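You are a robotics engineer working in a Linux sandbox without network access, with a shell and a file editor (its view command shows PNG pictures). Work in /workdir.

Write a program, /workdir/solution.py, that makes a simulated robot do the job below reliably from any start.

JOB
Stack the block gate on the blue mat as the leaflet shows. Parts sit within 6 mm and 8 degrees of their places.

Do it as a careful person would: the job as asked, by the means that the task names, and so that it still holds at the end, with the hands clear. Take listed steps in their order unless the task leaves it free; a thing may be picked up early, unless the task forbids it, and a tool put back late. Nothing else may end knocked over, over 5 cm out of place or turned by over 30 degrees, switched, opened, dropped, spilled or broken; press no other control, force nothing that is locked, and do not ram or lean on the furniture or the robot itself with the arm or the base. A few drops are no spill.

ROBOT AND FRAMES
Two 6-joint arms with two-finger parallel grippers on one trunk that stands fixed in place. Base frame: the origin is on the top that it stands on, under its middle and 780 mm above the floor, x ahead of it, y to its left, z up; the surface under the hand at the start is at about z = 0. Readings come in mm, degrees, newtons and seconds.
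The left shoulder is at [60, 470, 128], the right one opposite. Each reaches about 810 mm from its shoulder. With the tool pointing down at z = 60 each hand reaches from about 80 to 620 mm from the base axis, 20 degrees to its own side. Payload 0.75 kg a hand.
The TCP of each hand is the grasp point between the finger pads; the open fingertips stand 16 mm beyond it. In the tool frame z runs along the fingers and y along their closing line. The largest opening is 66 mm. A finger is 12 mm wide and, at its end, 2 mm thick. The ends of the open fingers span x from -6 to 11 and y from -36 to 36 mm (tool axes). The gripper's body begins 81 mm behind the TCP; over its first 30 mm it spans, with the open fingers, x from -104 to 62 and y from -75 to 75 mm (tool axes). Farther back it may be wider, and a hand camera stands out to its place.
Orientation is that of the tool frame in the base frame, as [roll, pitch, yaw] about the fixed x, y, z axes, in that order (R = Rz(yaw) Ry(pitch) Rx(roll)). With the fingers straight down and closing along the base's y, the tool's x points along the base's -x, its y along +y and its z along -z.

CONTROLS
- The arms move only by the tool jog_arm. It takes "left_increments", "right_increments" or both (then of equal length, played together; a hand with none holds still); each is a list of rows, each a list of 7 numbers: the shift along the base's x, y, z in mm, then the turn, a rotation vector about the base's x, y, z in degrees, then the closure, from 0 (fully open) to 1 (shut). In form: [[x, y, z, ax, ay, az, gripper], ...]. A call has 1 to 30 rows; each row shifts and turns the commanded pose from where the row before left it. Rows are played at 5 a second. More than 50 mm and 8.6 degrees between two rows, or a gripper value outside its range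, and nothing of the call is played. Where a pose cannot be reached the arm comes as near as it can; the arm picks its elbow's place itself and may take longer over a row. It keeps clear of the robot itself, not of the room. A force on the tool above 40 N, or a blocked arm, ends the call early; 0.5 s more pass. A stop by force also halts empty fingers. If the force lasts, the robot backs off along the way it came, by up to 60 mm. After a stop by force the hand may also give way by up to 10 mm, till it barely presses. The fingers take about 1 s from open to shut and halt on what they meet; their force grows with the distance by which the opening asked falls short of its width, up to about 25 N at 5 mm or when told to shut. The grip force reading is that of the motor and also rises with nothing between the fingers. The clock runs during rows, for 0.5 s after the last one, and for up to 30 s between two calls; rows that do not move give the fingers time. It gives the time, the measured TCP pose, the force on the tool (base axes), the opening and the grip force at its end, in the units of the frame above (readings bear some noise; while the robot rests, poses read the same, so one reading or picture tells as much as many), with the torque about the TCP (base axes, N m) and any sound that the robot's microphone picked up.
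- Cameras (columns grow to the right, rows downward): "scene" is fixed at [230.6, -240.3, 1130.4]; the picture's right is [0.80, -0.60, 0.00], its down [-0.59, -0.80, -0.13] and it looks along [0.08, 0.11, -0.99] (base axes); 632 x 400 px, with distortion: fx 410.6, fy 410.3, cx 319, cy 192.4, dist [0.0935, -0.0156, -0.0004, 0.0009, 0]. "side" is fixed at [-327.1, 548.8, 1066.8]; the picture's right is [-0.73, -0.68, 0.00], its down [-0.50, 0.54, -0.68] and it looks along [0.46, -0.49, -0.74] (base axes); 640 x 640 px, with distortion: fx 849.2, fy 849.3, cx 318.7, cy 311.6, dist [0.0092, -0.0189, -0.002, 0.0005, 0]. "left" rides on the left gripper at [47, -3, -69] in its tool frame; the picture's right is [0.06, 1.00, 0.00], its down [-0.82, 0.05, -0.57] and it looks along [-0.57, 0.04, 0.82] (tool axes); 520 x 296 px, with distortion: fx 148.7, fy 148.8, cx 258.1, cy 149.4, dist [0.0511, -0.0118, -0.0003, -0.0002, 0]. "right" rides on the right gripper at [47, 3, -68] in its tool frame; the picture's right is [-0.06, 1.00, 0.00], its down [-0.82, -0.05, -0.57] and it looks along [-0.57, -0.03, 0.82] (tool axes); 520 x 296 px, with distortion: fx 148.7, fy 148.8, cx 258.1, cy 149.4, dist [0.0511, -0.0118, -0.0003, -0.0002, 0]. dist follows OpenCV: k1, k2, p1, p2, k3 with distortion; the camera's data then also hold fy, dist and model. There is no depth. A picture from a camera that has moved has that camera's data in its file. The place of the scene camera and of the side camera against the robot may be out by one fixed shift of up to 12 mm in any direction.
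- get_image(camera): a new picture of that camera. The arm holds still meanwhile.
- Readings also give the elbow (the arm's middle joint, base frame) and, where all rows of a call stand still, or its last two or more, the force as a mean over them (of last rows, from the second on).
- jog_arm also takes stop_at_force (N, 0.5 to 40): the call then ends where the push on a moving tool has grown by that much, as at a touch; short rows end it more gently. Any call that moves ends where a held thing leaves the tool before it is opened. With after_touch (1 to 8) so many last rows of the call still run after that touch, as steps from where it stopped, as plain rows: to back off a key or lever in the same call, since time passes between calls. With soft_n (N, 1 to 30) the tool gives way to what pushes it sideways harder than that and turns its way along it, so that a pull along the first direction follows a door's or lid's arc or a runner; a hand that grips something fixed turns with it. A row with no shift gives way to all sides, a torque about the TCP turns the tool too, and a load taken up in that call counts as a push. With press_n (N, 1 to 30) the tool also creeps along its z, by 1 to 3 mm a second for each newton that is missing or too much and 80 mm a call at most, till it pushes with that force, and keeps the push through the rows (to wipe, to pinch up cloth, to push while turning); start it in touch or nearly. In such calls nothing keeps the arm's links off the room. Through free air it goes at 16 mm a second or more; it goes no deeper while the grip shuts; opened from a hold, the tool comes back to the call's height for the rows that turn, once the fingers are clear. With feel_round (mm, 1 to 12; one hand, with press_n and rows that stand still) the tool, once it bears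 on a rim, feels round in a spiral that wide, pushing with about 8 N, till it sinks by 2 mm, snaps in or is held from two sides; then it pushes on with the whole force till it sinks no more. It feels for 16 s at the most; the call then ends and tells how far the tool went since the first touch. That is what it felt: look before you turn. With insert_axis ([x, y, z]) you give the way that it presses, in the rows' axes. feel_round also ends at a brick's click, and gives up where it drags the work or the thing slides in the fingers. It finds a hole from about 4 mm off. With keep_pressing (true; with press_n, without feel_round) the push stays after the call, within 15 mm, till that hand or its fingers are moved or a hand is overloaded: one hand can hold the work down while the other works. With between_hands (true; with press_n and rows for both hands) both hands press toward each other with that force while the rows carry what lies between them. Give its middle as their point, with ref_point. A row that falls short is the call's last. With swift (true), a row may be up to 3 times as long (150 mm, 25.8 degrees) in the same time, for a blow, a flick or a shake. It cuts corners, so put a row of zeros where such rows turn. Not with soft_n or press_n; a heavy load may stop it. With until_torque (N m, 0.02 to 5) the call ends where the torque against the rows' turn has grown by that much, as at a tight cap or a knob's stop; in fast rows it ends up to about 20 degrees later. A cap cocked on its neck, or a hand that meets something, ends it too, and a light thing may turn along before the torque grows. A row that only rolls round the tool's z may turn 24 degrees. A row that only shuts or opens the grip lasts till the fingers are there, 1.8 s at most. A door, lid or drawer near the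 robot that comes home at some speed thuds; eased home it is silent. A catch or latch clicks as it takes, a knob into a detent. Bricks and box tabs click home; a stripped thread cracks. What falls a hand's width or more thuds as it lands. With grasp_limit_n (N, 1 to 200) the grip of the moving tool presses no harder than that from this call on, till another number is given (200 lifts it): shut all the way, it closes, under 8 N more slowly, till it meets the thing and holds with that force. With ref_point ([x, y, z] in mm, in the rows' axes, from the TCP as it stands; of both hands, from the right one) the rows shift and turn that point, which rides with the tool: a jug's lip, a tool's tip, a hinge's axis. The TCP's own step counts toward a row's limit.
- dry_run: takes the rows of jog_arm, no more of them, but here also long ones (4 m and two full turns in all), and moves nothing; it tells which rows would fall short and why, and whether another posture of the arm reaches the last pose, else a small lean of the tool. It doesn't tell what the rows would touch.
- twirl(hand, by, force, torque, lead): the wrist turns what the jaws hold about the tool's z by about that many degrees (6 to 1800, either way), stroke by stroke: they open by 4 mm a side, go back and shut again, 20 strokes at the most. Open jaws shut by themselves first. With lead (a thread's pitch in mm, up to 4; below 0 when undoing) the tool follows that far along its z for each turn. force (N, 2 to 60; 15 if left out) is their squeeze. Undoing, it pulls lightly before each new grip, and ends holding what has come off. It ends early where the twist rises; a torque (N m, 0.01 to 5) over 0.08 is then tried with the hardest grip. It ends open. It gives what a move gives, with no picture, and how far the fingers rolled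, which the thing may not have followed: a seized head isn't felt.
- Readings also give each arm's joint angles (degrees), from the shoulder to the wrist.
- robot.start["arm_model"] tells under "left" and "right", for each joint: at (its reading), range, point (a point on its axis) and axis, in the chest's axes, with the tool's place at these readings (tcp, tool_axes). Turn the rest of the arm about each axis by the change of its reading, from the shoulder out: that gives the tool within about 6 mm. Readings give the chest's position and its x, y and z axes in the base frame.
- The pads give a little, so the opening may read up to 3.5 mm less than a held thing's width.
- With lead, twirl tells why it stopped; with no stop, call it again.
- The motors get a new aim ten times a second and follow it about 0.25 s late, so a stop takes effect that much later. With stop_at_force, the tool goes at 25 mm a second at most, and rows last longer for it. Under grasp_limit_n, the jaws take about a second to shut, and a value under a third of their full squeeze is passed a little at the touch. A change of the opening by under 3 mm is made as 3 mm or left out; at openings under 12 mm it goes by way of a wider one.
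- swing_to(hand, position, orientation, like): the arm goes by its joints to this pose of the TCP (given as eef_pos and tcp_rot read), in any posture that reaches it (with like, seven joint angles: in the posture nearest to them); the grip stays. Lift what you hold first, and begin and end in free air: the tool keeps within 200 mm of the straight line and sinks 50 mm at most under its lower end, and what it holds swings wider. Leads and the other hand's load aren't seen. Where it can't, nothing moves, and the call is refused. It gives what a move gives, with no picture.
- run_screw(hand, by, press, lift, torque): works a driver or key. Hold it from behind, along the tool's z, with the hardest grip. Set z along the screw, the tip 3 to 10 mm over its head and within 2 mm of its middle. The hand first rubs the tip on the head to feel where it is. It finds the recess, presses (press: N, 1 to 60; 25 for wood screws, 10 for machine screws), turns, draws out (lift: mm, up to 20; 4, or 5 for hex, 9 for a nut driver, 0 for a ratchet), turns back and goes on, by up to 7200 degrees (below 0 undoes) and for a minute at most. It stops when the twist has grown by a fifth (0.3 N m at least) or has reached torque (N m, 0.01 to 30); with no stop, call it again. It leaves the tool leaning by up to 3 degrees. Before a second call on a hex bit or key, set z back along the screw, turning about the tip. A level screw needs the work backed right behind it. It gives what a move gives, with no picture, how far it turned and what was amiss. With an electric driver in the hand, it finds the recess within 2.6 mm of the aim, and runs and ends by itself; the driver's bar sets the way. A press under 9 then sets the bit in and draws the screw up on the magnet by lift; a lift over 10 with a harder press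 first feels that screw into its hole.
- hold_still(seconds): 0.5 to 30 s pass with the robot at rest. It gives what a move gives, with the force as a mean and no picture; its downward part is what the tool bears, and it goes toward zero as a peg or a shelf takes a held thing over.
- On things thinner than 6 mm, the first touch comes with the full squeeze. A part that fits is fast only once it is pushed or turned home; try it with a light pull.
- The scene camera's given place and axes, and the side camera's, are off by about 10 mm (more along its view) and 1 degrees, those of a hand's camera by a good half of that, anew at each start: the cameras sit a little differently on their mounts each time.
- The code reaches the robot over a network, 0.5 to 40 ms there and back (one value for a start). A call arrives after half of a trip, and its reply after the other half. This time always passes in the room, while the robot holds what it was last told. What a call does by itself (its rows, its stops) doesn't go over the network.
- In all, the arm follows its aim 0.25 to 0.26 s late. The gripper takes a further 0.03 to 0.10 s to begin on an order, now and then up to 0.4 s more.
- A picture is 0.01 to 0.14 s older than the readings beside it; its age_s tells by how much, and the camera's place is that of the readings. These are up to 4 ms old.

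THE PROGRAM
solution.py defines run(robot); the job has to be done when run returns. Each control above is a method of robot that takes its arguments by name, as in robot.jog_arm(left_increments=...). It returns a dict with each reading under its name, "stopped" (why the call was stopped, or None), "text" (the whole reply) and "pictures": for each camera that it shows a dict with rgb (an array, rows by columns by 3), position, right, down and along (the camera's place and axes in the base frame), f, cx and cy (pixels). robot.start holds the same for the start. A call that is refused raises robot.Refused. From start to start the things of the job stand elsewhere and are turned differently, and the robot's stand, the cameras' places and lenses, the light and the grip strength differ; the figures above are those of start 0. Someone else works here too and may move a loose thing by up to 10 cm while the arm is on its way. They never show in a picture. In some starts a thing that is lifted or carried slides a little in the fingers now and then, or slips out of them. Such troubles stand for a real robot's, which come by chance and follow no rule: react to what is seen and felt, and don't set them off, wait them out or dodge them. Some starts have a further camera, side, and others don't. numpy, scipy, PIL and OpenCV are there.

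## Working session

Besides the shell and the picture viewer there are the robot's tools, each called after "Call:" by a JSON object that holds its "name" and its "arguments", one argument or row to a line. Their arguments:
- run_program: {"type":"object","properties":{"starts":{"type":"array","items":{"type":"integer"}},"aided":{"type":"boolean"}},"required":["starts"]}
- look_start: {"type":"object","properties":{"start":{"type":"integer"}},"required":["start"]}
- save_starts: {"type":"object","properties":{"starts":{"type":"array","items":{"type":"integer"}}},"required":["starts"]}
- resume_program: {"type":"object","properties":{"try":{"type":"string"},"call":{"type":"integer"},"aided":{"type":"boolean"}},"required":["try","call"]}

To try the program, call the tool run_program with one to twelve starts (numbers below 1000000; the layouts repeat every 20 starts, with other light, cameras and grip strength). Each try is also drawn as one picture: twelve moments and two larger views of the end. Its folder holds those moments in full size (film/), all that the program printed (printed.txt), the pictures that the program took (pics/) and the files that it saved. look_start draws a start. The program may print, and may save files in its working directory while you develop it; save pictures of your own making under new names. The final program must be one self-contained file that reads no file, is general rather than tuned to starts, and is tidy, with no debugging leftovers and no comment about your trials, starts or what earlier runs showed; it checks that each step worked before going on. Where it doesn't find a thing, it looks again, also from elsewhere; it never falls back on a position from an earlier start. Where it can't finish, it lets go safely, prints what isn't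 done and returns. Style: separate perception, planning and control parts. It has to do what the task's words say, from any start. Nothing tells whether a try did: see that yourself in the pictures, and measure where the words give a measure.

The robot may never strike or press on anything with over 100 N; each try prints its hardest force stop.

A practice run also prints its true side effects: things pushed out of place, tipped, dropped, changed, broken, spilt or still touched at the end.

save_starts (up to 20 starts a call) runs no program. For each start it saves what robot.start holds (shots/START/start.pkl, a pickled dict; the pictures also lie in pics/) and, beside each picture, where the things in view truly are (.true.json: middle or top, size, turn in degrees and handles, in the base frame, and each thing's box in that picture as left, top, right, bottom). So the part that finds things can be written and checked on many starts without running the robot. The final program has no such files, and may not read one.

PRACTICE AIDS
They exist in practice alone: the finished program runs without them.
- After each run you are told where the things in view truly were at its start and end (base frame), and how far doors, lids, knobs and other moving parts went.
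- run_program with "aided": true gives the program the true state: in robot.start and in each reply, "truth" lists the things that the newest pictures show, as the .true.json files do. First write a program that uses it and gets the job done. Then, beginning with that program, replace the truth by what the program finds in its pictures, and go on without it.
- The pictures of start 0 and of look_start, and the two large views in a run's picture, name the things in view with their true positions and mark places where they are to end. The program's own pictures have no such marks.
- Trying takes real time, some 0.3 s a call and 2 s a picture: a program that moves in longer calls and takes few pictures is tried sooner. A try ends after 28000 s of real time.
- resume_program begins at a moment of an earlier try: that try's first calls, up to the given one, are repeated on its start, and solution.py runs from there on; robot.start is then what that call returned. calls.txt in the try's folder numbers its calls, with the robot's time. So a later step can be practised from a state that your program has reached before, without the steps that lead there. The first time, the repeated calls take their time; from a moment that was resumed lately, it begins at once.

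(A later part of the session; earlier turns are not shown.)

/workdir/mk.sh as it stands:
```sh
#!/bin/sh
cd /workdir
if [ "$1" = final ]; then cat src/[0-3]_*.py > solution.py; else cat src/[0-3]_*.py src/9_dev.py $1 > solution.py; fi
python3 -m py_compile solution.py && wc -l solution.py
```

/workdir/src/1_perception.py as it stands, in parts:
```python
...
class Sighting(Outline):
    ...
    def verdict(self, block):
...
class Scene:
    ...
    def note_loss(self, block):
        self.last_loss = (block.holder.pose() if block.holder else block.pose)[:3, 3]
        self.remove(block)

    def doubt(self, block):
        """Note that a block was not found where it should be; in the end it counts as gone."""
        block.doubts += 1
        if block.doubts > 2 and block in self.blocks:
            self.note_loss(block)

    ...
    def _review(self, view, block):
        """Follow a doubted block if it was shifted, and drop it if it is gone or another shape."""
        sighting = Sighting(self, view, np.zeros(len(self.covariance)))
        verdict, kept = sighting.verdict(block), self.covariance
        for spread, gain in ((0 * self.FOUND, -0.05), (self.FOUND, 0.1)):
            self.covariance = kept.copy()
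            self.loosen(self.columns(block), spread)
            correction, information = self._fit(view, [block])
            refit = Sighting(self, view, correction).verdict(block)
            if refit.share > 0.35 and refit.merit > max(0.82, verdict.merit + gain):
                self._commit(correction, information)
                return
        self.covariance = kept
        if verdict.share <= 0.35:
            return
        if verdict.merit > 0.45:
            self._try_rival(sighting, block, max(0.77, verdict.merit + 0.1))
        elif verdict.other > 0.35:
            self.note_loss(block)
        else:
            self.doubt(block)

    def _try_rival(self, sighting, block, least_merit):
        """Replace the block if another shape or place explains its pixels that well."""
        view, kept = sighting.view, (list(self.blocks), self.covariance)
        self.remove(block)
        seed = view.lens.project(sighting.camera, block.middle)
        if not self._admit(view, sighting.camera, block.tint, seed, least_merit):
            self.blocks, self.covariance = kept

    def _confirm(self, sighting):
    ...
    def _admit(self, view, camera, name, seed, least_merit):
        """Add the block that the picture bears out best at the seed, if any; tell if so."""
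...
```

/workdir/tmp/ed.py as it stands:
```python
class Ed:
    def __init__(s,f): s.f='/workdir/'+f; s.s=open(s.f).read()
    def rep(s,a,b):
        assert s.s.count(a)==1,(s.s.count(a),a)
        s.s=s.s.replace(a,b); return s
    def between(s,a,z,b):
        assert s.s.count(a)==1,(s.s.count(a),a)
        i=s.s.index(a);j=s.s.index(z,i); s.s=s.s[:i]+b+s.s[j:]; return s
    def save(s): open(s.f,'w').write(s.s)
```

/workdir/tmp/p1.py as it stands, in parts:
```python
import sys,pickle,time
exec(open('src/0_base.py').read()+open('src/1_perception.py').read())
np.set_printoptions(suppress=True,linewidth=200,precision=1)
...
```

View /workdir/tmp/a.png

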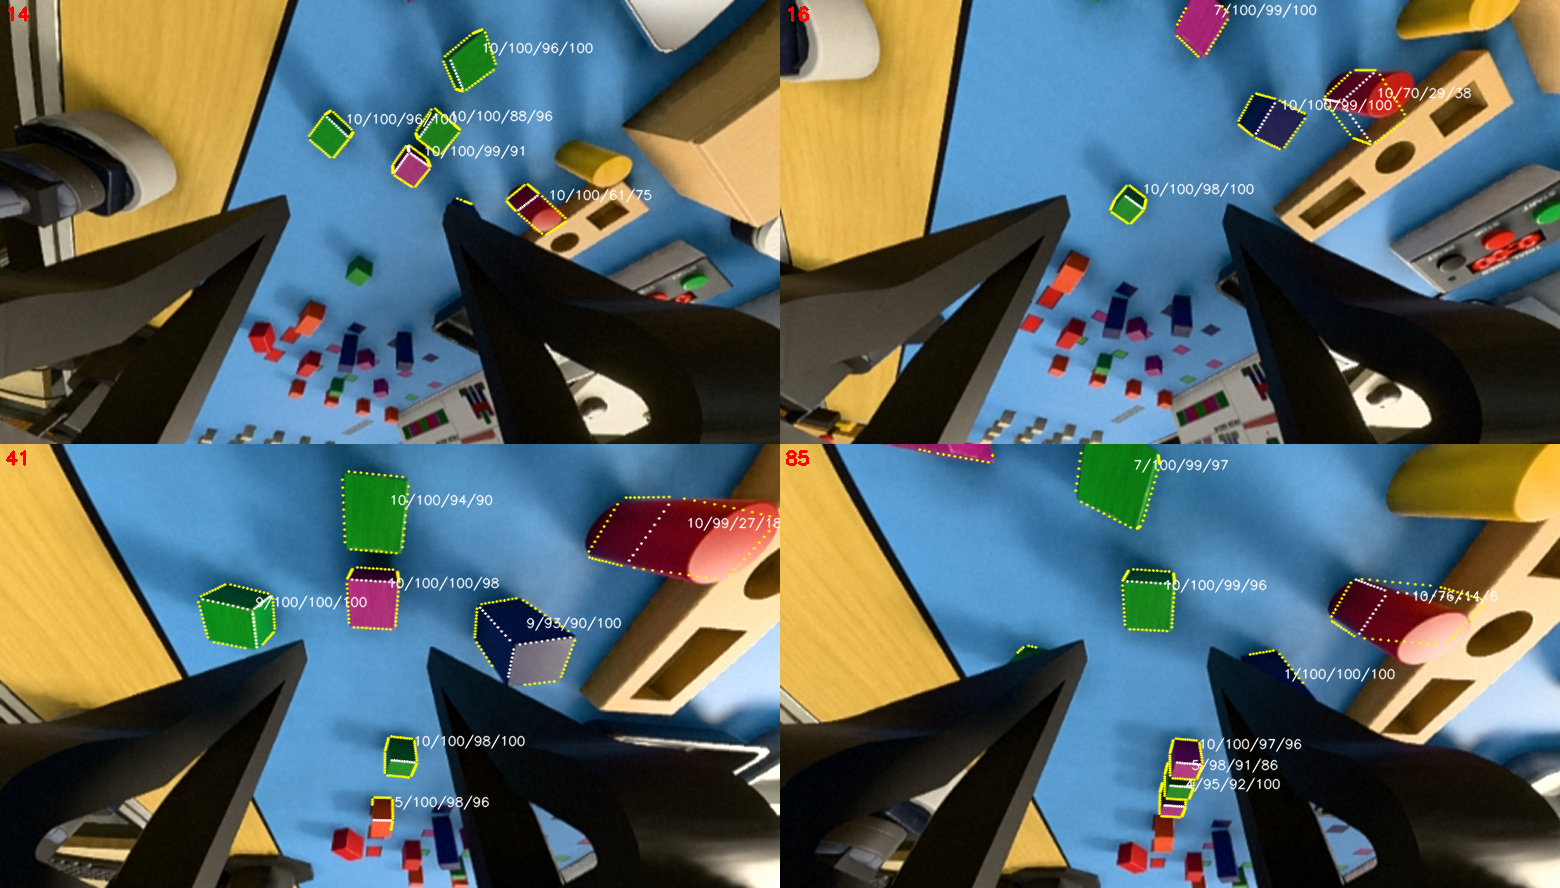

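```bash
cd /workdir; export OMP_NUM_THREADS=1 OPENBLAS_NUM_THREADS=1; python3 - <<'E'
import sys;sys.path.insert(0,'tmp')
from ed import Ed
Ed('src/1_perception.py').rep('''        if verdict.merit > 0.45:
            self._try_rival(sighting, block, max(0.77, verdict.merit + 0.1))
        elif verdict.other > 0.35:
            self.note_loss(block)
        else:
            self.doubt(block)
''','''        if verdict.merit > 0.45 and self._try_rival(sighting, block, max(0.77, verdict.merit + 0.1)):
            return
        if verdict.merit <= 0.45 and verdict.other > 0.35:
            self.note_loss(block)
        elif verdict.merit <= 0.45 or verdict.snug < 0.4:
            self.doubt(block)
''').rep('''        """Replace the block if another shape or place explains its pixels that well."""''','''        """Replace the block if another shape or place explains its pixels that well; tell if so."""'''
).rep('''        if not self._admit(view, sighting.camera, block.tint, seed, least_merit):
            self.blocks, self.covariance = kept
''','''        if self._admit(view, sighting.camera, block.tint, seed, least_merit):
            return True
        self.blocks, self.covariance = kept
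        return False
''').save()
E
./mk.sh; (python3 tmp/rp.py runs/012_start1018 runs/009_start{838,333,211,454,696} > tmp/o1 2>&1 &  python3 tmp/rp.py runs/009_start{717,959} runs/008_start{2,3,4} > tmp/o2 2>&1; wait); grep -v "^   [LR]" tmp/o1 tmp/o2
```

```text
1778 solution.py
tmp/o1:runs/012_start1018 43:-r[438,232,15]
tmp/o1:runs/009_start838 
tmp/o1:runs/009_start333 256:+o[414,232,30]
tmp/o1:runs/009_start211 119:+o[701,-447,15] 321:+o[427,237,30] 323:-o[427,237,30]
tmp/o1:runs/009_start454 
tmp/o1:runs/009_start696 269:+o[696,-453,15]
tmp/o1:rms [0.5, 0.66, 0.54, 0.41] max [1.2 1.4 1.5 1.2]
tmp/o2:runs/009_start717 
tmp/o2:runs/009_start959 
tmp/o2:runs/008_start2 
tmp/o2:runs/008_start3 162:+o[700,-449,15]
tmp/o2:runs/008_start4 
tmp/o2:rms [0.58, 0.7, 0.48, 0.52] max [1.6 1.7 1.3 1.8]
```

Call:
{"name": "run_program", "arguments": {
  "starts": [2013,2018,2000,2001,2002,2003,2005,2006,2007,2008]
}}

```text
start 2013: the program ran to its end; ended at 433 s after 327 calls; force stops 0; side effects: none; picture: runs/013_start2013/film.png
truly, at the start (base frame, mm): green block middle [315.0, 23.0, 15.0], turned 176.0 degrees; purple block middle [489.0, -277.0, 15.0], turned 172.0 degrees; purple block middle [463.0, -387.0, 15.0], turned -156.0 degrees; green block middle [262.0, 309.0, 15.0], turned -167.0 degrees; green block middle [386.0, -367.0, 15.0], turned -156.0 degrees; long blue block middle [554.0, -214.0, 30.0], turned -154.0 degrees; long blue block middle [349.0, 219.0, 30.0], turned -138.0 degrees; long blue block middle [434.0, -140.0, 30.0], turned 178.0 degrees; long red block middle [339.0, -449.0, 15.0], turned -178.0 degrees; long red block middle [234.0, -338.0, 15.0], turned -155.0 degrees; green block middle [272.0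, 246.0, 15.0], turned -179.0 degrees; purple block middle [273.0, 202.0, 15.0], turned -177.0 degrees; purple block middle [171.0, 310.0, 15.0], turned 169.0 degrees; green block middle [212.0, 254.0, 15.0], turned 167.0 degrees; round peg middle [415.0, 235.0, 30.0], turned 180.0 degrees; round peg middle [415.0, 300.0, 30.0], turned 180.0 degrees
truly, at the end (base frame, mm): green block middle [315.0, 23.0, 15.0], turned 176.0 degrees; purple block middle [312.0, -23.0, 15.0], turned 176.0 degrees; purple block middle [312.0, -24.0, 135.0], turned -4.0 degrees; green block middle [315.0, 22.0, 165.0], turned 86.0 degrees; green block middle [309.0, -57.0, 15.0], turned -94.0 degrees; long blue block middle [312.0, -24.0, 60.0], turned -94.0 degrees; long blue block middle [317.0, 69.0, 60.0], turned 177.0 degrees; long blue block middle [315.0, 22.0, 60.0], turned -94.0 degrees; long red block middle [317.0, 55.0, 105.0], turned -4.0 degrees; long red block middle [313.0, -10.0, 105.0], turned -4.0 degrees; green block middle [315.0, 22.0, 135.0], turned 176.0 degrees; purple block middle [318.0, 69.0, 135.0], turned 176.0 degrees; purple block middle [318.0, 68.0, 15.0], turned 86.0 degrees; green block middle [319.0, 102.0, 15.0], turned 86.0 degrees; block scale tare button middle [199.0, 415.0, 19.0], slid to -0.0 (shut 0.0, open 2.0); round peg middle [415.0, 300.0, 30.0], turned 180.0 degrees
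truly, parts that move: block scale tare button slides from 0 (shut) to 2 (open) mm: -0 at the start, -0 to -0 on the way, -0 at the end
The gate is stacked.

start 2018: the program ran to its end; ended at 449 s after 344 calls; force stops 0; side effects: none; picture: runs/013_start2018/film.png
truly, at the start (base frame, mm): green block middle [311.0, 9.0, 15.0], turned 175.0 degrees; purple block middle [572.0, -316.0, 15.0], turned 147.0 degrees; purple block middle [465.0, -219.0, 15.0], turned 150.0 degrees; green block middle [256.0, 291.0, 15.0], turned 160.0 degrees; green block middle [478.0, -378.0, 15.0], turned -167.0 degrees; long blue block middle [492.0, -115.0, 30.0], turned -153.0 degrees; long blue block middle [367.0, 174.0, 30.0], turned -166.0 degrees; long blue block middle [406.0, -188.0, 30.0], turned -158.0 degrees; long red block middle [370.0, -310.0, 15.0], turned -179.0 degrees; long red block middle [249.0, -264.0, 15.0], turned -150.0 degrees; green block middle [271.0, 233.0, 15.0], turned -180.0 degrees; purple block middle [272.0, 188.0, 15.0], turned -178.0 degrees; purple block middle [174.0, 309.0, 15.0], turned 179.0 degrees; green block middle [182.0, 167.0, 15.0], turned 171.0 degrees; long orange block middle [301.0, -152.0, 15.0], turned -179.0 degrees; round peg middle [415.0, 235.0, 30.0], turned 180.0 degrees
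truly, at the end (base frame, mm): green block middle [311.0, 9.0, 15.0], turned 175.0 degrees; purple block middle [307.0, -37.0, 135.0], turned -95.0 degrees; purple block middle [308.0, -37.0, 15.0], turned -95.0 degrees; green block middle [312.0, 8.0, 165.0], turned 86.0 degrees; green block middle [305.0, -70.0, 15.0], turned 175.0 degrees; long blue block middle [310.0, 9.0, 60.0], turned -95.0 degrees; long blue block middle [315.0, 55.0, 60.0], turned 175.0 degrees; long blue block middle [307.0, -38.0, 60.0], turned 175.0 degrees; long red block middle [313.0, 40.0, 105.0], turned 175.0 degrees; long red block middle [308.0, -23.0, 105.0], turned 176.0 degrees; green block middle [318.0, 86.0, 15.0], turned 175.0 degrees; purple block middle [314.0, 55.0, 15.0], turned 176.0 degrees; purple block middle [315.0, 54.0, 135.0], turned 86.0 degrees; green block middle [312.0, 8.0, 135.0], turned 176.0 degrees; block scale tare button middle [199.0, 415.0, 19.0], slid to -0.0 (shut 0.0, open 2.0); round peg middle [415.0, 300.0, 30.0], turned 180.0 degrees
truly, parts that move: block scale tare button slides from 0 (shut) to 2 (open) mm: -0 at the start, -0 to -0 on the way, -0 at the end
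The gate is stacked.

start 2000: the program ran to its end; ended at 433 s after 332 calls; force stops 0; side effects: none; picture: runs/013_start2000/film.png
truly, at the start (base frame, mm): green block middle [322.0, 3.0, 15.0], turned -180.0 degrees; purple block middle [519.0, -261.0, 15.0], turned -167.0 degrees; purple block middle [414.0, -372.0, 15.0], turned -160.0 degrees; green block middle [282.0, 283.0, 15.0], turned -168.0 degrees; green block middle [470.0, -359.0, 15.0], turned -180.0 degrees; long blue block middle [420.0, -95.0, 30.0], turned 170.0 degrees; long blue block middle [348.0, 243.0, 30.0], turned 168.0 degrees; long blue block middle [487.0, -166.0, 30.0], turned 179.0 degrees; long red block middle [294.0, -382.0, 15.0], turned 178.0 degrees; long red block middle [240.0, -254.0, 15.0], turned 174.0 degrees; green block middle [263.0, 223.0, 15.0], turned -175.0 degrees; purple block middle [268.0, 178.0, 15.0], turned -173.0 degrees; purple block middle [199.0, 328.0, 15.0], turned 153.0 degrees; green block middle [202.0, 239.0, 15.0], turned -169.0 degrees; orange block middle [400.0, -446.0, 15.0], turned -179.0 degrees; round peg middle [415.0, 235.0, 30.0], turned 180.0 degrees
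truly, at the end (base frame, mm): green block middle [322.0, 3.0, 15.0], turned -180.0 degrees; purple block middle [322.0, -44.0, 15.0], turned -90.0 degrees; purple block middle [322.0, -45.0, 135.0], turned -90.0 degrees; green block middle [321.0, 83.0, 15.0], turned -180.0 degrees; green block middle [323.0, -76.0, 15.0], turned -90.0 degrees; long blue block middle [321.0, 2.0, 60.0], turned -180.0 degrees; long blue block middle [321.0, 49.0, 60.0], turned 91.0 degrees; long blue block middle [322.0, -44.0, 60.0], turned -90.0 degrees; long red block middle [321.0, 33.0, 105.0], turned -179.0 degrees; long red block middle [323.0, -30.0, 105.0], turned -179.0 degrees; green block middle [322.0, 4.0, 135.0], turned 91.0 degrees; purple block middle [321.0, 49.0, 15.0], turned -179.0 degrees; purple block middle [321.0, 49.0, 135.0], turned 90.0 degrees; green block middle [322.0, 3.0, 165.0], turned -179.0 degrees; block scale tare button middle [199.0, 415.0, 19.0], slid to -0.0 (shut 0.0, open 2.0); round peg middle [415.0, 300.0, 30.0], turned 180.0 degrees
truly, parts that move: block scale tare button slides from 0 (shut) to 2 (open) mm: -0 at the start, -0 to -0 on the way, -0 at the end
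The gate is stacked.

start 2001: the program ran to its end; ended at 440 s after 334 calls; force stops 0; side effects: none; picture: runs/013_start2001/film.png
truly, at the start (base frame, mm): green block middle [312.0, 31.0, 15.0], turned 177.0 degrees; purple block middle [462.0, -328.0, 15.0], turned 151.0 degrees; purple block middle [396.0, -315.0, 15.0], turned -161.0 degrees; green block middle [321.0, 212.0, 15.0], turned -153.0 degrees; green block middle [532.0, -323.0, 15.0], turned 177.0 degrees; long blue block middle [511.0, -160.0, 30.0], turned -155.0 degrees; long blue block middle [340.0, 278.0, 30.0], turned 159.0 degrees; long blue block middle [374.0, -174.0, 30.0], turned -144.0 degrees; long red block middle [318.0, -335.0, 15.0], turned -166.0 degrees; long red block middle [436.0, -171.0, 15.0], turned -157.0 degrees; green block middle [265.0, 254.0, 15.0], turned -178.0 degrees; purple block middle [267.0, 210.0, 15.0], turned -176.0 degrees; purple block middle [165.0, 309.0, 15.0], turned -143.0 degrees; green block middle [170.0, 251.0, 15.0], turned -174.0 degrees; long orange block middle [301.0, -152.0, 15.0], turned -179.0 degrees; round peg middle [415.0, 300.0, 30.0], turned 180.0 degrees
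truly, at the end (base frame, mm): green block middle [312.0, 32.0, 15.0], turned 177.0 degrees; purple block middle [310.0, -15.0, 135.0], turned -94.0 degrees; purple block middle [310.0, -15.0, 15.0], turned -93.0 degrees; green block middle [317.0, 110.0, 15.0], turned 87.0 degrees; green block middle [307.0, -48.0, 15.0], turned -93.0 degrees; long blue block middle [310.0, -15.0, 60.0], turned -93.0 degrees; long blue block middle [314.0, 76.0, 60.0], turned 87.0 degrees; long blue block middle [312.0, 34.0, 60.0], turned -93.0 degrees; long red block middle [310.0, 0.0, 105.0], turned 177.0 degrees; long red block middle [314.0, 63.0, 105.0], turned 177.0 degrees; green block middle [311.0, 31.0, 135.0], turned 177.0 degrees; purple block middle [313.0, 78.0, 135.0], turned 177.0 degrees; purple block middle [315.0, 77.0, 15.0], turned 177.0 degrees; green block middle [311.0, 30.0, 165.0], turned 87.0 degrees; block scale tare button middle [199.0, 415.0, 19.0], slid to -0.0 (shut 0.0, open 2.0); round peg middle [415.0, 300.0, 30.0], turned 180.0 degrees
truly, parts that move: block scale tare button slides from 0 (shut) to 2 (open) mm: -0 at the start, -0 to -0 on the way, -0 at the end
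The gate is stacked.

start 2002: the program ran to its end; ended at 452 s after 339 calls; force stops 0; side effects: none; picture: runs/013_start2002/film.png
truly, at the start (base frame, mm): green block middle [304.0, 3.0, 15.0], turned 175.0 degrees; purple block middle [551.0, -301.0, 15.0], turned 157.0 degrees; purple block middle [415.0, -237.0, 15.0], turned 175.0 degrees; green block middle [349.0, 185.0, 15.0], turned 160.0 degrees; green block middle [505.0, -374.0, 15.0], turned 155.0 degrees; long blue block middle [562.0, -198.0, 30.0], turned -171.0 degrees; long blue block middle [343.0, 282.0, 30.0], turned -169.0 degrees; long blue block middle [490.0, -160.0, 30.0], turned -132.0 degrees; long red block middle [362.0, -340.0, 15.0], turned 157.0 degrees; long red block middle [249.0, -357.0, 15.0], turned -178.0 degrees; green block middle [268.0, 227.0, 15.0], turned 179.0 degrees; purple block middle [268.0, 183.0, 15.0], turned -179.0 degrees; purple block middle [254.0, 319.0, 15.0], turned 172.0 degrees; green block middle [174.0, 161.0, 15.0], turned -157.0 degrees; round peg middle [415.0, 300.0, 30.0], turned 180.0 degrees; round peg middle [415.0, 235.0, 30.0], turned 180.0 degrees
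truly, at the end (base frame, mm): green block middle [305.0, 3.0, 15.0], turned 175.0 degrees; purple block middle [300.0, -43.0, 135.0], turned -96.0 degrees; purple block middle [300.0, -44.0, 15.0], turned -96.0 degrees; green block middle [312.0, 81.0, 15.0], turned 84.0 degrees; green block middle [297.0, -76.0, 15.0], turned -96.0 degrees; long blue block middle [300.0, -43.0, 60.0], turned -96.0 degrees; long blue block middle [309.0, 49.0, 60.0], turned 84.0 degrees; long blue block middle [305.0, 2.0, 60.0], turned -96.0 degrees; long red block middle [308.0, 34.0, 105.0], turned 174.0 degrees; long red block middle [302.0, -29.0, 105.0], turned 174.0 degrees; green block middle [304.0, 2.0, 135.0], turned 174.0 degrees; purple block middle [309.0, 48.0, 15.0], turned 174.0 degrees; purple block middle [309.0, 49.0, 135.0], turned 174.0 degrees; green block middle [304.0, 2.0, 165.0], turned -96.0 degrees; block scale tare button middle [199.0, 415.0, 19.0], slid to -0.0 (shut 0.0, open 2.0); round peg middle [415.0, 300.0, 30.0], turned 180.0 degrees
truly, parts that move: block scale tare button slides from 0 (shut) to 2 (open) mm: -0 at the start, -0 to -0 on the way, -0 at the end
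The gate is stacked.

start 2003: the program ran to its end; ended at 423 s after 323 calls; force stops 0; side effects: none; picture: runs/013_start2003/film.png
truly, at the start (base frame, mm): green block middle [277.0, 16.0, 15.0], turned 169.0 degrees; purple block middle [434.0, -328.0, 15.0], turned 170.0 degrees; purple block middle [467.0, -261.0, 15.0], turned 165.0 degrees; green block middle [280.0, 311.0, 15.0], turned -179.0 degrees; green block middle [513.0, -365.0, 15.0], turned -155.0 degrees; long blue block middle [585.0, -256.0, 30.0], turned -150.0 degrees; long blue block middle [321.0, 239.0, 30.0], turned 174.0 degrees; long blue block middle [379.0, -105.0, 30.0], turned -155.0 degrees; long red block middle [301.0, -435.0, 15.0], turned -148.0 degrees; long red block middle [372.0, -336.0, 15.0], turned -155.0 degrees; green block middle [263.0, 243.0, 15.0], turned 174.0 degrees; purple block middle [259.0, 199.0, 15.0], turned 176.0 degrees; purple block middle [205.0, 320.0, 15.0], turned 171.0 degrees; green block middle [190.0, 231.0, 15.0], turned -161.0 degrees; orange block middle [400.0, -446.0, 15.0], turned -179.0 degrees; orange block middle [500.0, -446.0, 15.0], turned 179.0 degrees
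truly, at the end (base frame, mm): green block middle [277.0, 16.0, 15.0], turned 169.0 degrees; purple block middle [268.0, -30.0, 135.0], turned -101.0 degrees; purple block middle [267.0, -30.0, 15.0], turned -102.0 degrees; green block middle [277.0, 15.0, 165.0], turned 169.0 degrees; green block middle [261.0, -62.0, 15.0], turned -102.0 degrees; long blue block middle [267.0, -30.0, 60.0], turned -101.0 degrees; long blue block middle [286.0, 62.0, 60.0], turned 79.0 degrees; long blue block middle [277.0, 16.0, 60.0], turned -102.0 degrees; long red block middle [283.0, 47.0, 105.0], turned -11.0 degrees; long red block middle [271.0, -15.0, 105.0], turned 169.0 degrees; green block middle [277.0, 15.0, 135.0], turned 79.0 degrees; purple block middle [286.0, 61.0, 15.0], turned 169.0 degrees; purple block middle [286.0, 62.0, 135.0], turned 169.0 degrees; green block middle [293.0, 93.0, 15.0], turned 169.0 degrees; block scale tare button middle [199.0, 415.0, 19.0], slid to -0.0 (shut 0.0, open 2.0); round peg middle [415.0, 300.0, 30.0], turned 180.0 degrees
truly, parts that move: block scale tare button slides from 0 (shut) to 2 (open) mm: -0 at the start, -0 to -0 on the way, -0 at the end
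The gate is stacked.

start 2005: the program ran to its end; ended at 441 s after 328 calls; force stops 0; side effects: none; picture: runs/013_start2005/film.png
truly, at the start (base frame, mm): green block middle [265.0, -4.0, 15.0], turned -170.0 degrees; purple block middle [441.0, -174.0, 15.0], turned 171.0 degrees; purple block middle [312.0, -237.0, 15.0], turned 142.0 degrees; green block middle [268.0, 188.0, 15.0], turned 158.0 degrees; green block middle [504.0, -339.0, 15.0], turned -154.0 degrees; long blue block middle [568.0, -247.0, 30.0], turned 171.0 degrees; long blue block middle [342.0, 219.0, 30.0], turned 170.0 degrees; long blue block middle [365.0, -134.0, 30.0], turned 177.0 degrees; long red block middle [281.0, -365.0, 15.0], turned 179.0 degrees; long red block middle [369.0, -335.0, 15.0], turned 175.0 degrees; green block middle [169.0, 203.0, 15.0], turned -165.0 degrees; purple block middle [181.0, 160.0, 15.0], turned -163.0 degrees; purple block middle [277.0, 309.0, 15.0], turned 177.0 degrees; green block middle [199.0, 279.0, 15.0], turned 154.0 degrees; round peg middle [415.0, 235.0, 30.0], turned 180.0 degrees; round peg middle [415.0, 300.0, 30.0], turned 180.0 degrees
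truly, at the end (base frame, mm): green block middle [265.0, -4.0, 15.0], turned -170.0 degrees; purple block middle [274.0, -49.0, 135.0], turned -80.0 degrees; purple block middle [273.0, -49.0, 15.0], turned -170.0 degrees; green block middle [250.0, 75.0, 15.0], turned 100.0 degrees; green block middle [279.0, -82.0, 15.0], turned -80.0 degrees; long blue block middle [274.0, -50.0, 60.0], turned -80.0 degrees; long blue block middle [257.0, 42.0, 60.0], turned 100.0 degrees; long blue block middle [265.0, -4.0, 60.0], turned -170.0 degrees; long red block middle [271.0, -35.0, 105.0], turned -169.0 degrees; long red block middle [260.0, 26.0, 105.0], turned -169.0 degrees; green block middle [265.0, -4.0, 165.0], turned -80.0 degrees; purple block middle [257.0, 42.0, 15.0], turned -170.0 degrees; purple block middle [257.0, 41.0, 135.0], turned 100.0 degrees; green block middle [265.0, -4.0, 135.0], turned 100.0 degrees; block scale tare button middle [199.0, 415.0, 19.0], slid to -0.0 (shut 0.0, open 2.0); round peg middle [415.0, 300.0, 30.0], turned 180.0 degrees
truly, parts that move: block scale tare button slides from 0 (shut) to 2 (open) mm: -0 at the start, -0 to -0 on the way, -0 at the end
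The gate is stacked.

start 2006: the program ran to its end; ended at 457 s after 359 calls; force stops 0; side effects: none; picture: runs/013_start2006/film.png
truly, at the start (base frame, mm): green block middle [308.0, 13.0, 15.0], turned 174.0 degrees; purple block middle [447.0, -380.0, 15.0], turned 180.0 degrees; purple block middle [336.0, -218.0, 15.0], turned 180.0 degrees; green block middle [358.0, 312.0, 15.0], turned 153.0 degrees; green block middle [544.0, -362.0, 15.0], turned 172.0 degrees; long blue block middle [610.0, -206.0, 30.0], turned 173.0 degrees; long blue block middle [201.0, 180.0, 30.0], turned 177.0 degrees; long blue block middle [498.0, -197.0, 30.0], turned -174.0 degrees; long red block middle [381.0, -320.0, 15.0], turned 143.0 degrees; long red block middle [278.0, -272.0, 15.0], turned -177.0 degrees; green block middle [276.0, 239.0, 15.0], turned 178.0 degrees; purple block middle [275.0, 194.0, 15.0], turned -180.0 degrees; purple block middle [191.0, 313.0, 15.0], turned -150.0 degrees; green block middle [183.0, 240.0, 15.0], turned -175.0 degrees; long orange block middle [301.0, -152.0, 15.0], turned -179.0 degrees; round peg middle [415.0, 300.0, 30.0], turned 180.0 degrees
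truly, at the end (base frame, mm): green block middle [308.0, 14.0, 15.0], turned 173.0 degrees; purple block middle [303.0, -33.0, 135.0], turned -97.0 degrees; purple block middle [304.0, -32.0, 15.0], turned -97.0 degrees; green block middle [308.0, 12.0, 135.0], turned 83.0 degrees; green block middle [299.0, -66.0, 15.0], turned -97.0 degrees; long blue block middle [303.0, -32.0, 60.0], turned -97.0 degrees; long blue block middle [314.0, 60.0, 60.0], turned 174.0 degrees; long blue block middle [308.0, 14.0, 60.0], turned -97.0 degrees; long red block middle [312.0, 45.0, 105.0], turned 173.0 degrees; long red block middle [304.0, -19.0, 105.0], turned 173.0 degrees; green block middle [316.0, 91.0, 15.0], turned 174.0 degrees; purple block middle [313.0, 59.0, 135.0], turned 84.0 degrees; purple block middle [314.0, 59.0, 15.0], turned 174.0 degrees; green block middle [308.0, 14.0, 165.0], turned 173.0 degrees; block scale tare button middle [199.0, 415.0, 19.0], slid to -0.0 (shut 0.0, open 2.0); round peg middle [415.0, 300.0, 30.0], turned 180.0 degrees
truly, parts that move: block scale tare button slides from 0 (shut) to 2 (open) mm: -0 at the start, -0 to -0 on the way, -0 at the end
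The gate is stacked.

start 2007: the program ran to its end; ended at 443 s after 351 calls; force stops 0; side effects: none; picture: runs/013_start2007/film.png
truly, at the start (base frame, mm): green block middle [324.0, 11.0, 15.0], turned 179.0 degrees; purple block middle [413.0, -184.0, 15.0], turned -155.0 degrees; purple block middle [404.0, -301.0, 15.0], turned -178.0 degrees; green block middle [274.0, 287.0, 15.0], turned -170.0 degrees; green block middle [480.0, -303.0, 15.0], turned 157.0 degrees; long blue block middle [505.0, -184.0, 30.0], turned 162.0 degrees; long blue block middle [361.0, 291.0, 30.0], turned -173.0 degrees; long blue block middle [353.0, -254.0, 30.0], turned -169.0 degrees; long red block middle [279.0, -372.0, 15.0], turned 178.0 degrees; long red block middle [398.0, -367.0, 15.0], turned 157.0 degrees; green block middle [272.0, 232.0, 15.0], turned -177.0 degrees; purple block middle [275.0, 188.0, 15.0], turned -175.0 degrees; purple block middle [187.0, 321.0, 15.0], turned -179.0 degrees; green block middle [193.0, 197.0, 15.0], turned -151.0 degrees; orange block middle [400.0, -446.0, 15.0], turned -179.0 degrees; round peg middle [415.0, 300.0, 30.0], turned 180.0 degrees
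truly, at the end (base frame, mm): green block middle [324.0, 11.0, 15.0], turned 179.0 degrees; purple block middle [324.0, -35.0, 15.0], turned 178.0 degrees; purple block middle [322.0, -36.0, 135.0], turned 178.0 degrees; green block middle [325.0, 11.0, 165.0], turned 179.0 degrees; green block middle [323.0, -68.0, 15.0], turned 179.0 degrees; long blue block middle [323.0, -35.0, 60.0], turned 178.0 degrees; long blue block middle [324.0, 57.0, 60.0], turned 89.0 degrees; long blue block middle [325.0, 11.0, 60.0], turned -92.0 degrees; long red block middle [323.0, -21.0, 105.0], turned 178.0 degrees; long red block middle [325.0, 41.0, 105.0], turned 179.0 degrees; green block middle [324.0, 11.0, 135.0], turned 179.0 degrees; purple block middle [325.0, 56.0, 15.0], turned 179.0 degrees; purple block middle [325.0, 56.0, 135.0], turned 179.0 degrees; green block middle [326.0, 90.0, 15.0], turned 179.0 degrees; block scale tare button middle [199.0, 415.0, 19.0], slid to -0.0 (shut 0.0, open 2.0); round peg middle [415.0, 300.0, 30.0], turned 180.0 degrees
truly, parts that move: block scale tare button slides from 0 (shut) to 2 (open) mm: -0 at the start, -0 to -0 on the way, -0 at the end
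The gate is stacked.

start 2008: the program ran to its end; ended at 444 s after 333 calls; force stops 0; side effects: none; picture: runs/013_start2008/film.png
truly, at the start (base frame, mm): green block middle [317.0, 17.0, 15.0], turned 175.0 degrees; purple block middle [552.0, -271.0, 15.0], turned -174.0 degrees; purple block middle [433.0, -243.0, 15.0], turned 161.0 degrees; green block middle [203.0, 175.0, 15.0], turned -144.0 degrees; green block middle [521.0, -394.0, 15.0], turned 161.0 degrees; long blue block middle [469.0, -125.0, 30.0], turned -144.0 degrees; long blue block middle [385.0, 177.0, 30.0], turned 170.0 degrees; long blue block middle [355.0, -145.0, 30.0], turned -165.0 degrees; long red block middle [266.0, -387.0, 15.0], turned 166.0 degrees; long red block middle [402.0, -325.0, 15.0], turned -149.0 degrees; green block middle [278.0, 241.0, 15.0], turned -180.0 degrees; purple block middle [278.0, 197.0, 15.0], turned -178.0 degrees; purple block middle [286.0, 291.0, 15.0], turned 177.0 degrees; green block middle [223.0, 297.0, 15.0], turned -157.0 degrees; round peg middle [415.0, 235.0, 30.0], turned 180.0 degrees; round peg middle [415.0, 300.0, 30.0], turned 180.0 degrees
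truly, at the end (base frame, mm): green block middle [317.0, 17.0, 15.0], turned 175.0 degrees; purple block middle [314.0, -29.0, 135.0], turned -95.0 degrees; purple block middle [314.0, -30.0, 15.0], turned -95.0 degrees; green block middle [324.0, 95.0, 15.0], turned 175.0 degrees; green block middle [311.0, -62.0, 15.0], turned 175.0 degrees; long blue block middle [317.0, 17.0, 60.0], turned -95.0 degrees; long blue block middle [320.0, 64.0, 60.0], turned 85.0 degrees; long blue block middle [313.0, -29.0, 60.0], turned -95.0 degrees; long red block middle [315.0, -14.0, 105.0], turned 175.0 degrees; long red block middle [320.0, 48.0, 105.0], turned -5.0 degrees; green block middle [318.0, 17.0, 135.0], turned 175.0 degrees; purple block middle [320.0, 63.0, 15.0], turned 175.0 degrees; purple block middle [321.0, 63.0, 135.0], turned 176.0 degrees; green block middle [317.0, 17.0, 165.0], turned -94.0 degrees; block scale tare button middle [199.0, 415.0, 19.0], slid to -0.0 (shut 0.0, open 2.0); round peg middle [415.0, 300.0, 30.0], turned 180.0 degrees
truly, parts that move: block scale tare button slides from 0 (shut) to 2 (open) mm: -0 at the start, -0 to -0 on the way, -0 at the end
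The gate is stacked.
```

```bash
cd /workdir; export OMP_NUM_THREADS=1 OPENBLAS_NUM_THREADS=1; rm -rf src_013; cp -r src src_013; cat > tmp/mvd.py <<'E'
import pickle,sys,numpy as np
np.set_printoptions(suppress=True,linewidth=200,precision=1)
for d in sys.argv[1:]:
    L,E,T=pickle.load(open(d+'/log.pkl','rb'))
    K=[e for e in E if e[1]=='take_in'];jump=[];slides=[]
    for a,b in zip(K,K[1:]):
        A=[x for x in a[2]['blocks']];B=[x for x in b[2]['blocks']]
        ha=[x for x in A if x[3]];hb=[x for x in B if x[3]]
        if ha and hb:
            s=hb[0][2][:3,3]-ha[0][2][:3,3]
            if np.linalg.norm(s)>1.8:slides.append('%d%s%s'%(b[0],hb[0][0][0],s.round().astype(int).tolist()))
        if b[0]>45:
            for x in A:
                if x[3] or x[0]=='other':continue
                dd=min([np.linalg.norm(x[2][:3,3]-y[2][:3,3]) for y in B if y[0]==x[0] and not y[3]]+[999])
                if dd>6 and not(hb and not ha and hb[0][0]==x[0]):jump.append('%d%s%s:%.0f'%(b[0],x[0][0],x[2][:3,3].round().astype(int).tolist(),dd))
    F=np.array([[*r['left_contact_force'],*r['right_contact_force']] for n,k,r in L if 'left_contact_force' in r])
    print(d[5:],'jumps',jump,'slides',' '.join(slides).replace(', ',','),'maxFz %.0f'%F[:,[2,5]].max(),'pics',len(K))
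E
python3 tmp/mvd.py runs/012_* runs/013_*
```

```text
012_start1004 jumps [] slides  maxFz 10 pics 108
012_start1012 jumps [] slides 170b[-2,0,2] maxFz 12 pics 106
012_start1013 jumps [] slides 54p[0,0,4] maxFz 10 pics 60
012_start1015 jumps [] slides  maxFz 9 pics 108
012_start1018 jumps ['130r[438, 232, 15]:531'] slides  maxFz 11 pics 60
012_start1019 jumps [] slides  maxFz 9 pics 114
013_start2000 jumps [] slides  maxFz 8 pics 108
013_start2001 jumps [] slides 298p[0,0,4] maxFz 10 pics 108
013_start2002 jumps [] slides 188b[1,0,2] 302p[0,0,3] maxFz 11 pics 108
013_start2003 jumps [] slides  maxFz 12 pics 108
013_start2005 jumps [] slides 73p[0,0,2] maxFz 12 pics 108
013_start2006 jumps [] slides 102g[0,0,4] maxFz 9 pics 108
013_start2007 jumps [] slides  maxFz 11 pics 108
013_start2008 jumps [] slides 53p[0,0,4] 260g[0,0,2] 279p[0,0,2] maxFz 10 pics 108
013_start2013 jumps [] slides  maxFz 10 pics 108
013_start2018 jumps [] slides  maxFz 11 pics 108
```

View /workdir/runs/013_start2006/film.png

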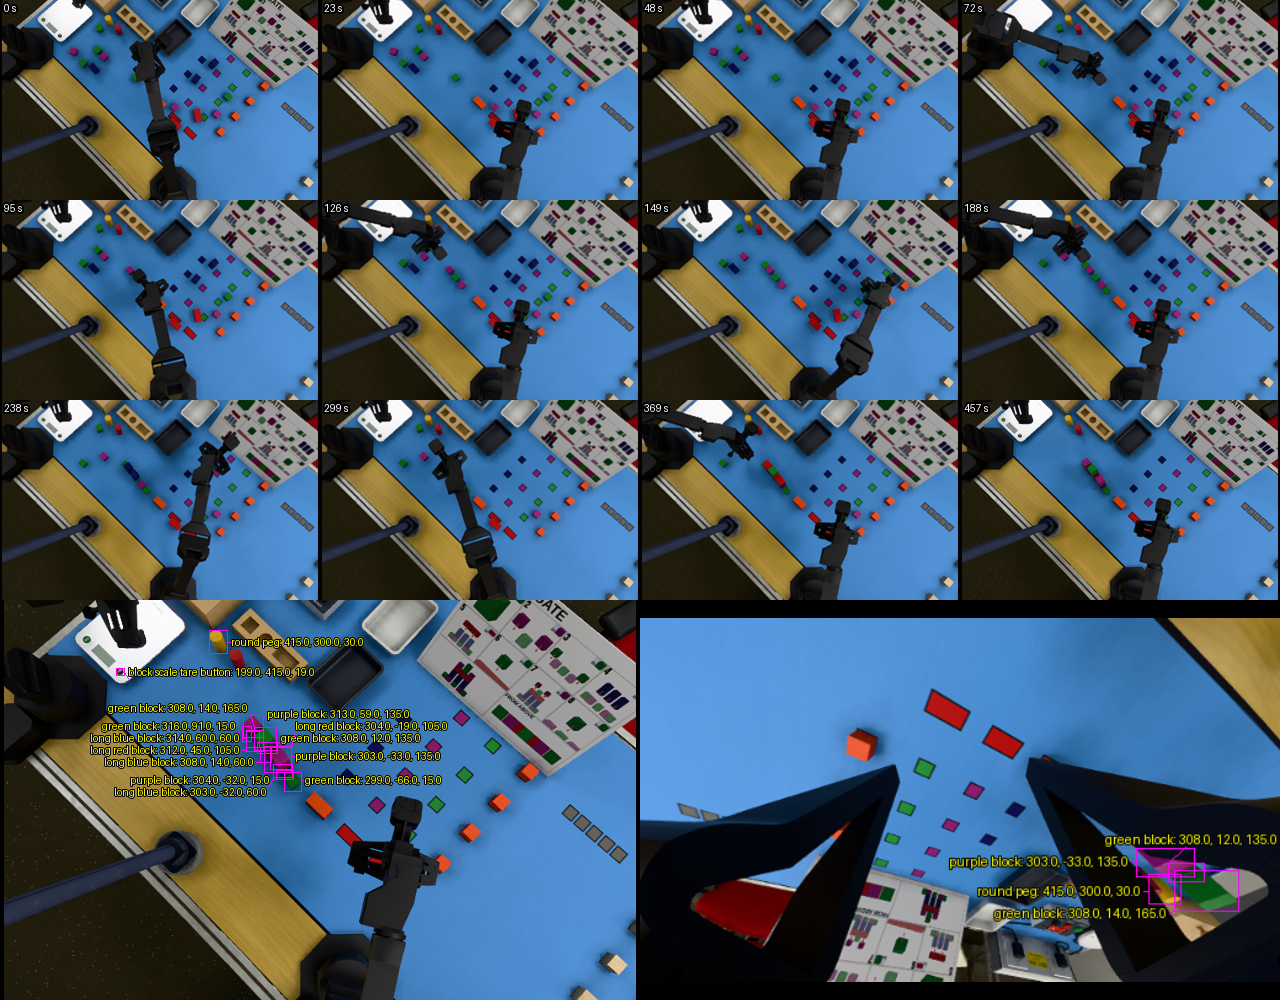

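```bash
cd /workdir; ls start0/pics tmp/*.png | head -40; ls runs/013_start2006/film | head -20
```

```text
tmp/a.png
tmp/b.png
tmp/c.png
tmp/leaf.png
tmp/leafs.png
tmp/m0.png
tmp/m1.png
tmp/m2.png
tmp/m3.png

start0/pics:
000_left.json
000_left.png
000_right.json
000_right.png
000_scene.json
000_scene.png
000_side.json
000_side.png
00_0s.png
01_23s.png
02_48s.png
03_72s.png
04_95s.png
05_126s.png
06_149s.png
07_188s.png
08_238s.png
09_299s.png
10_369s.png
11_457s.png
```

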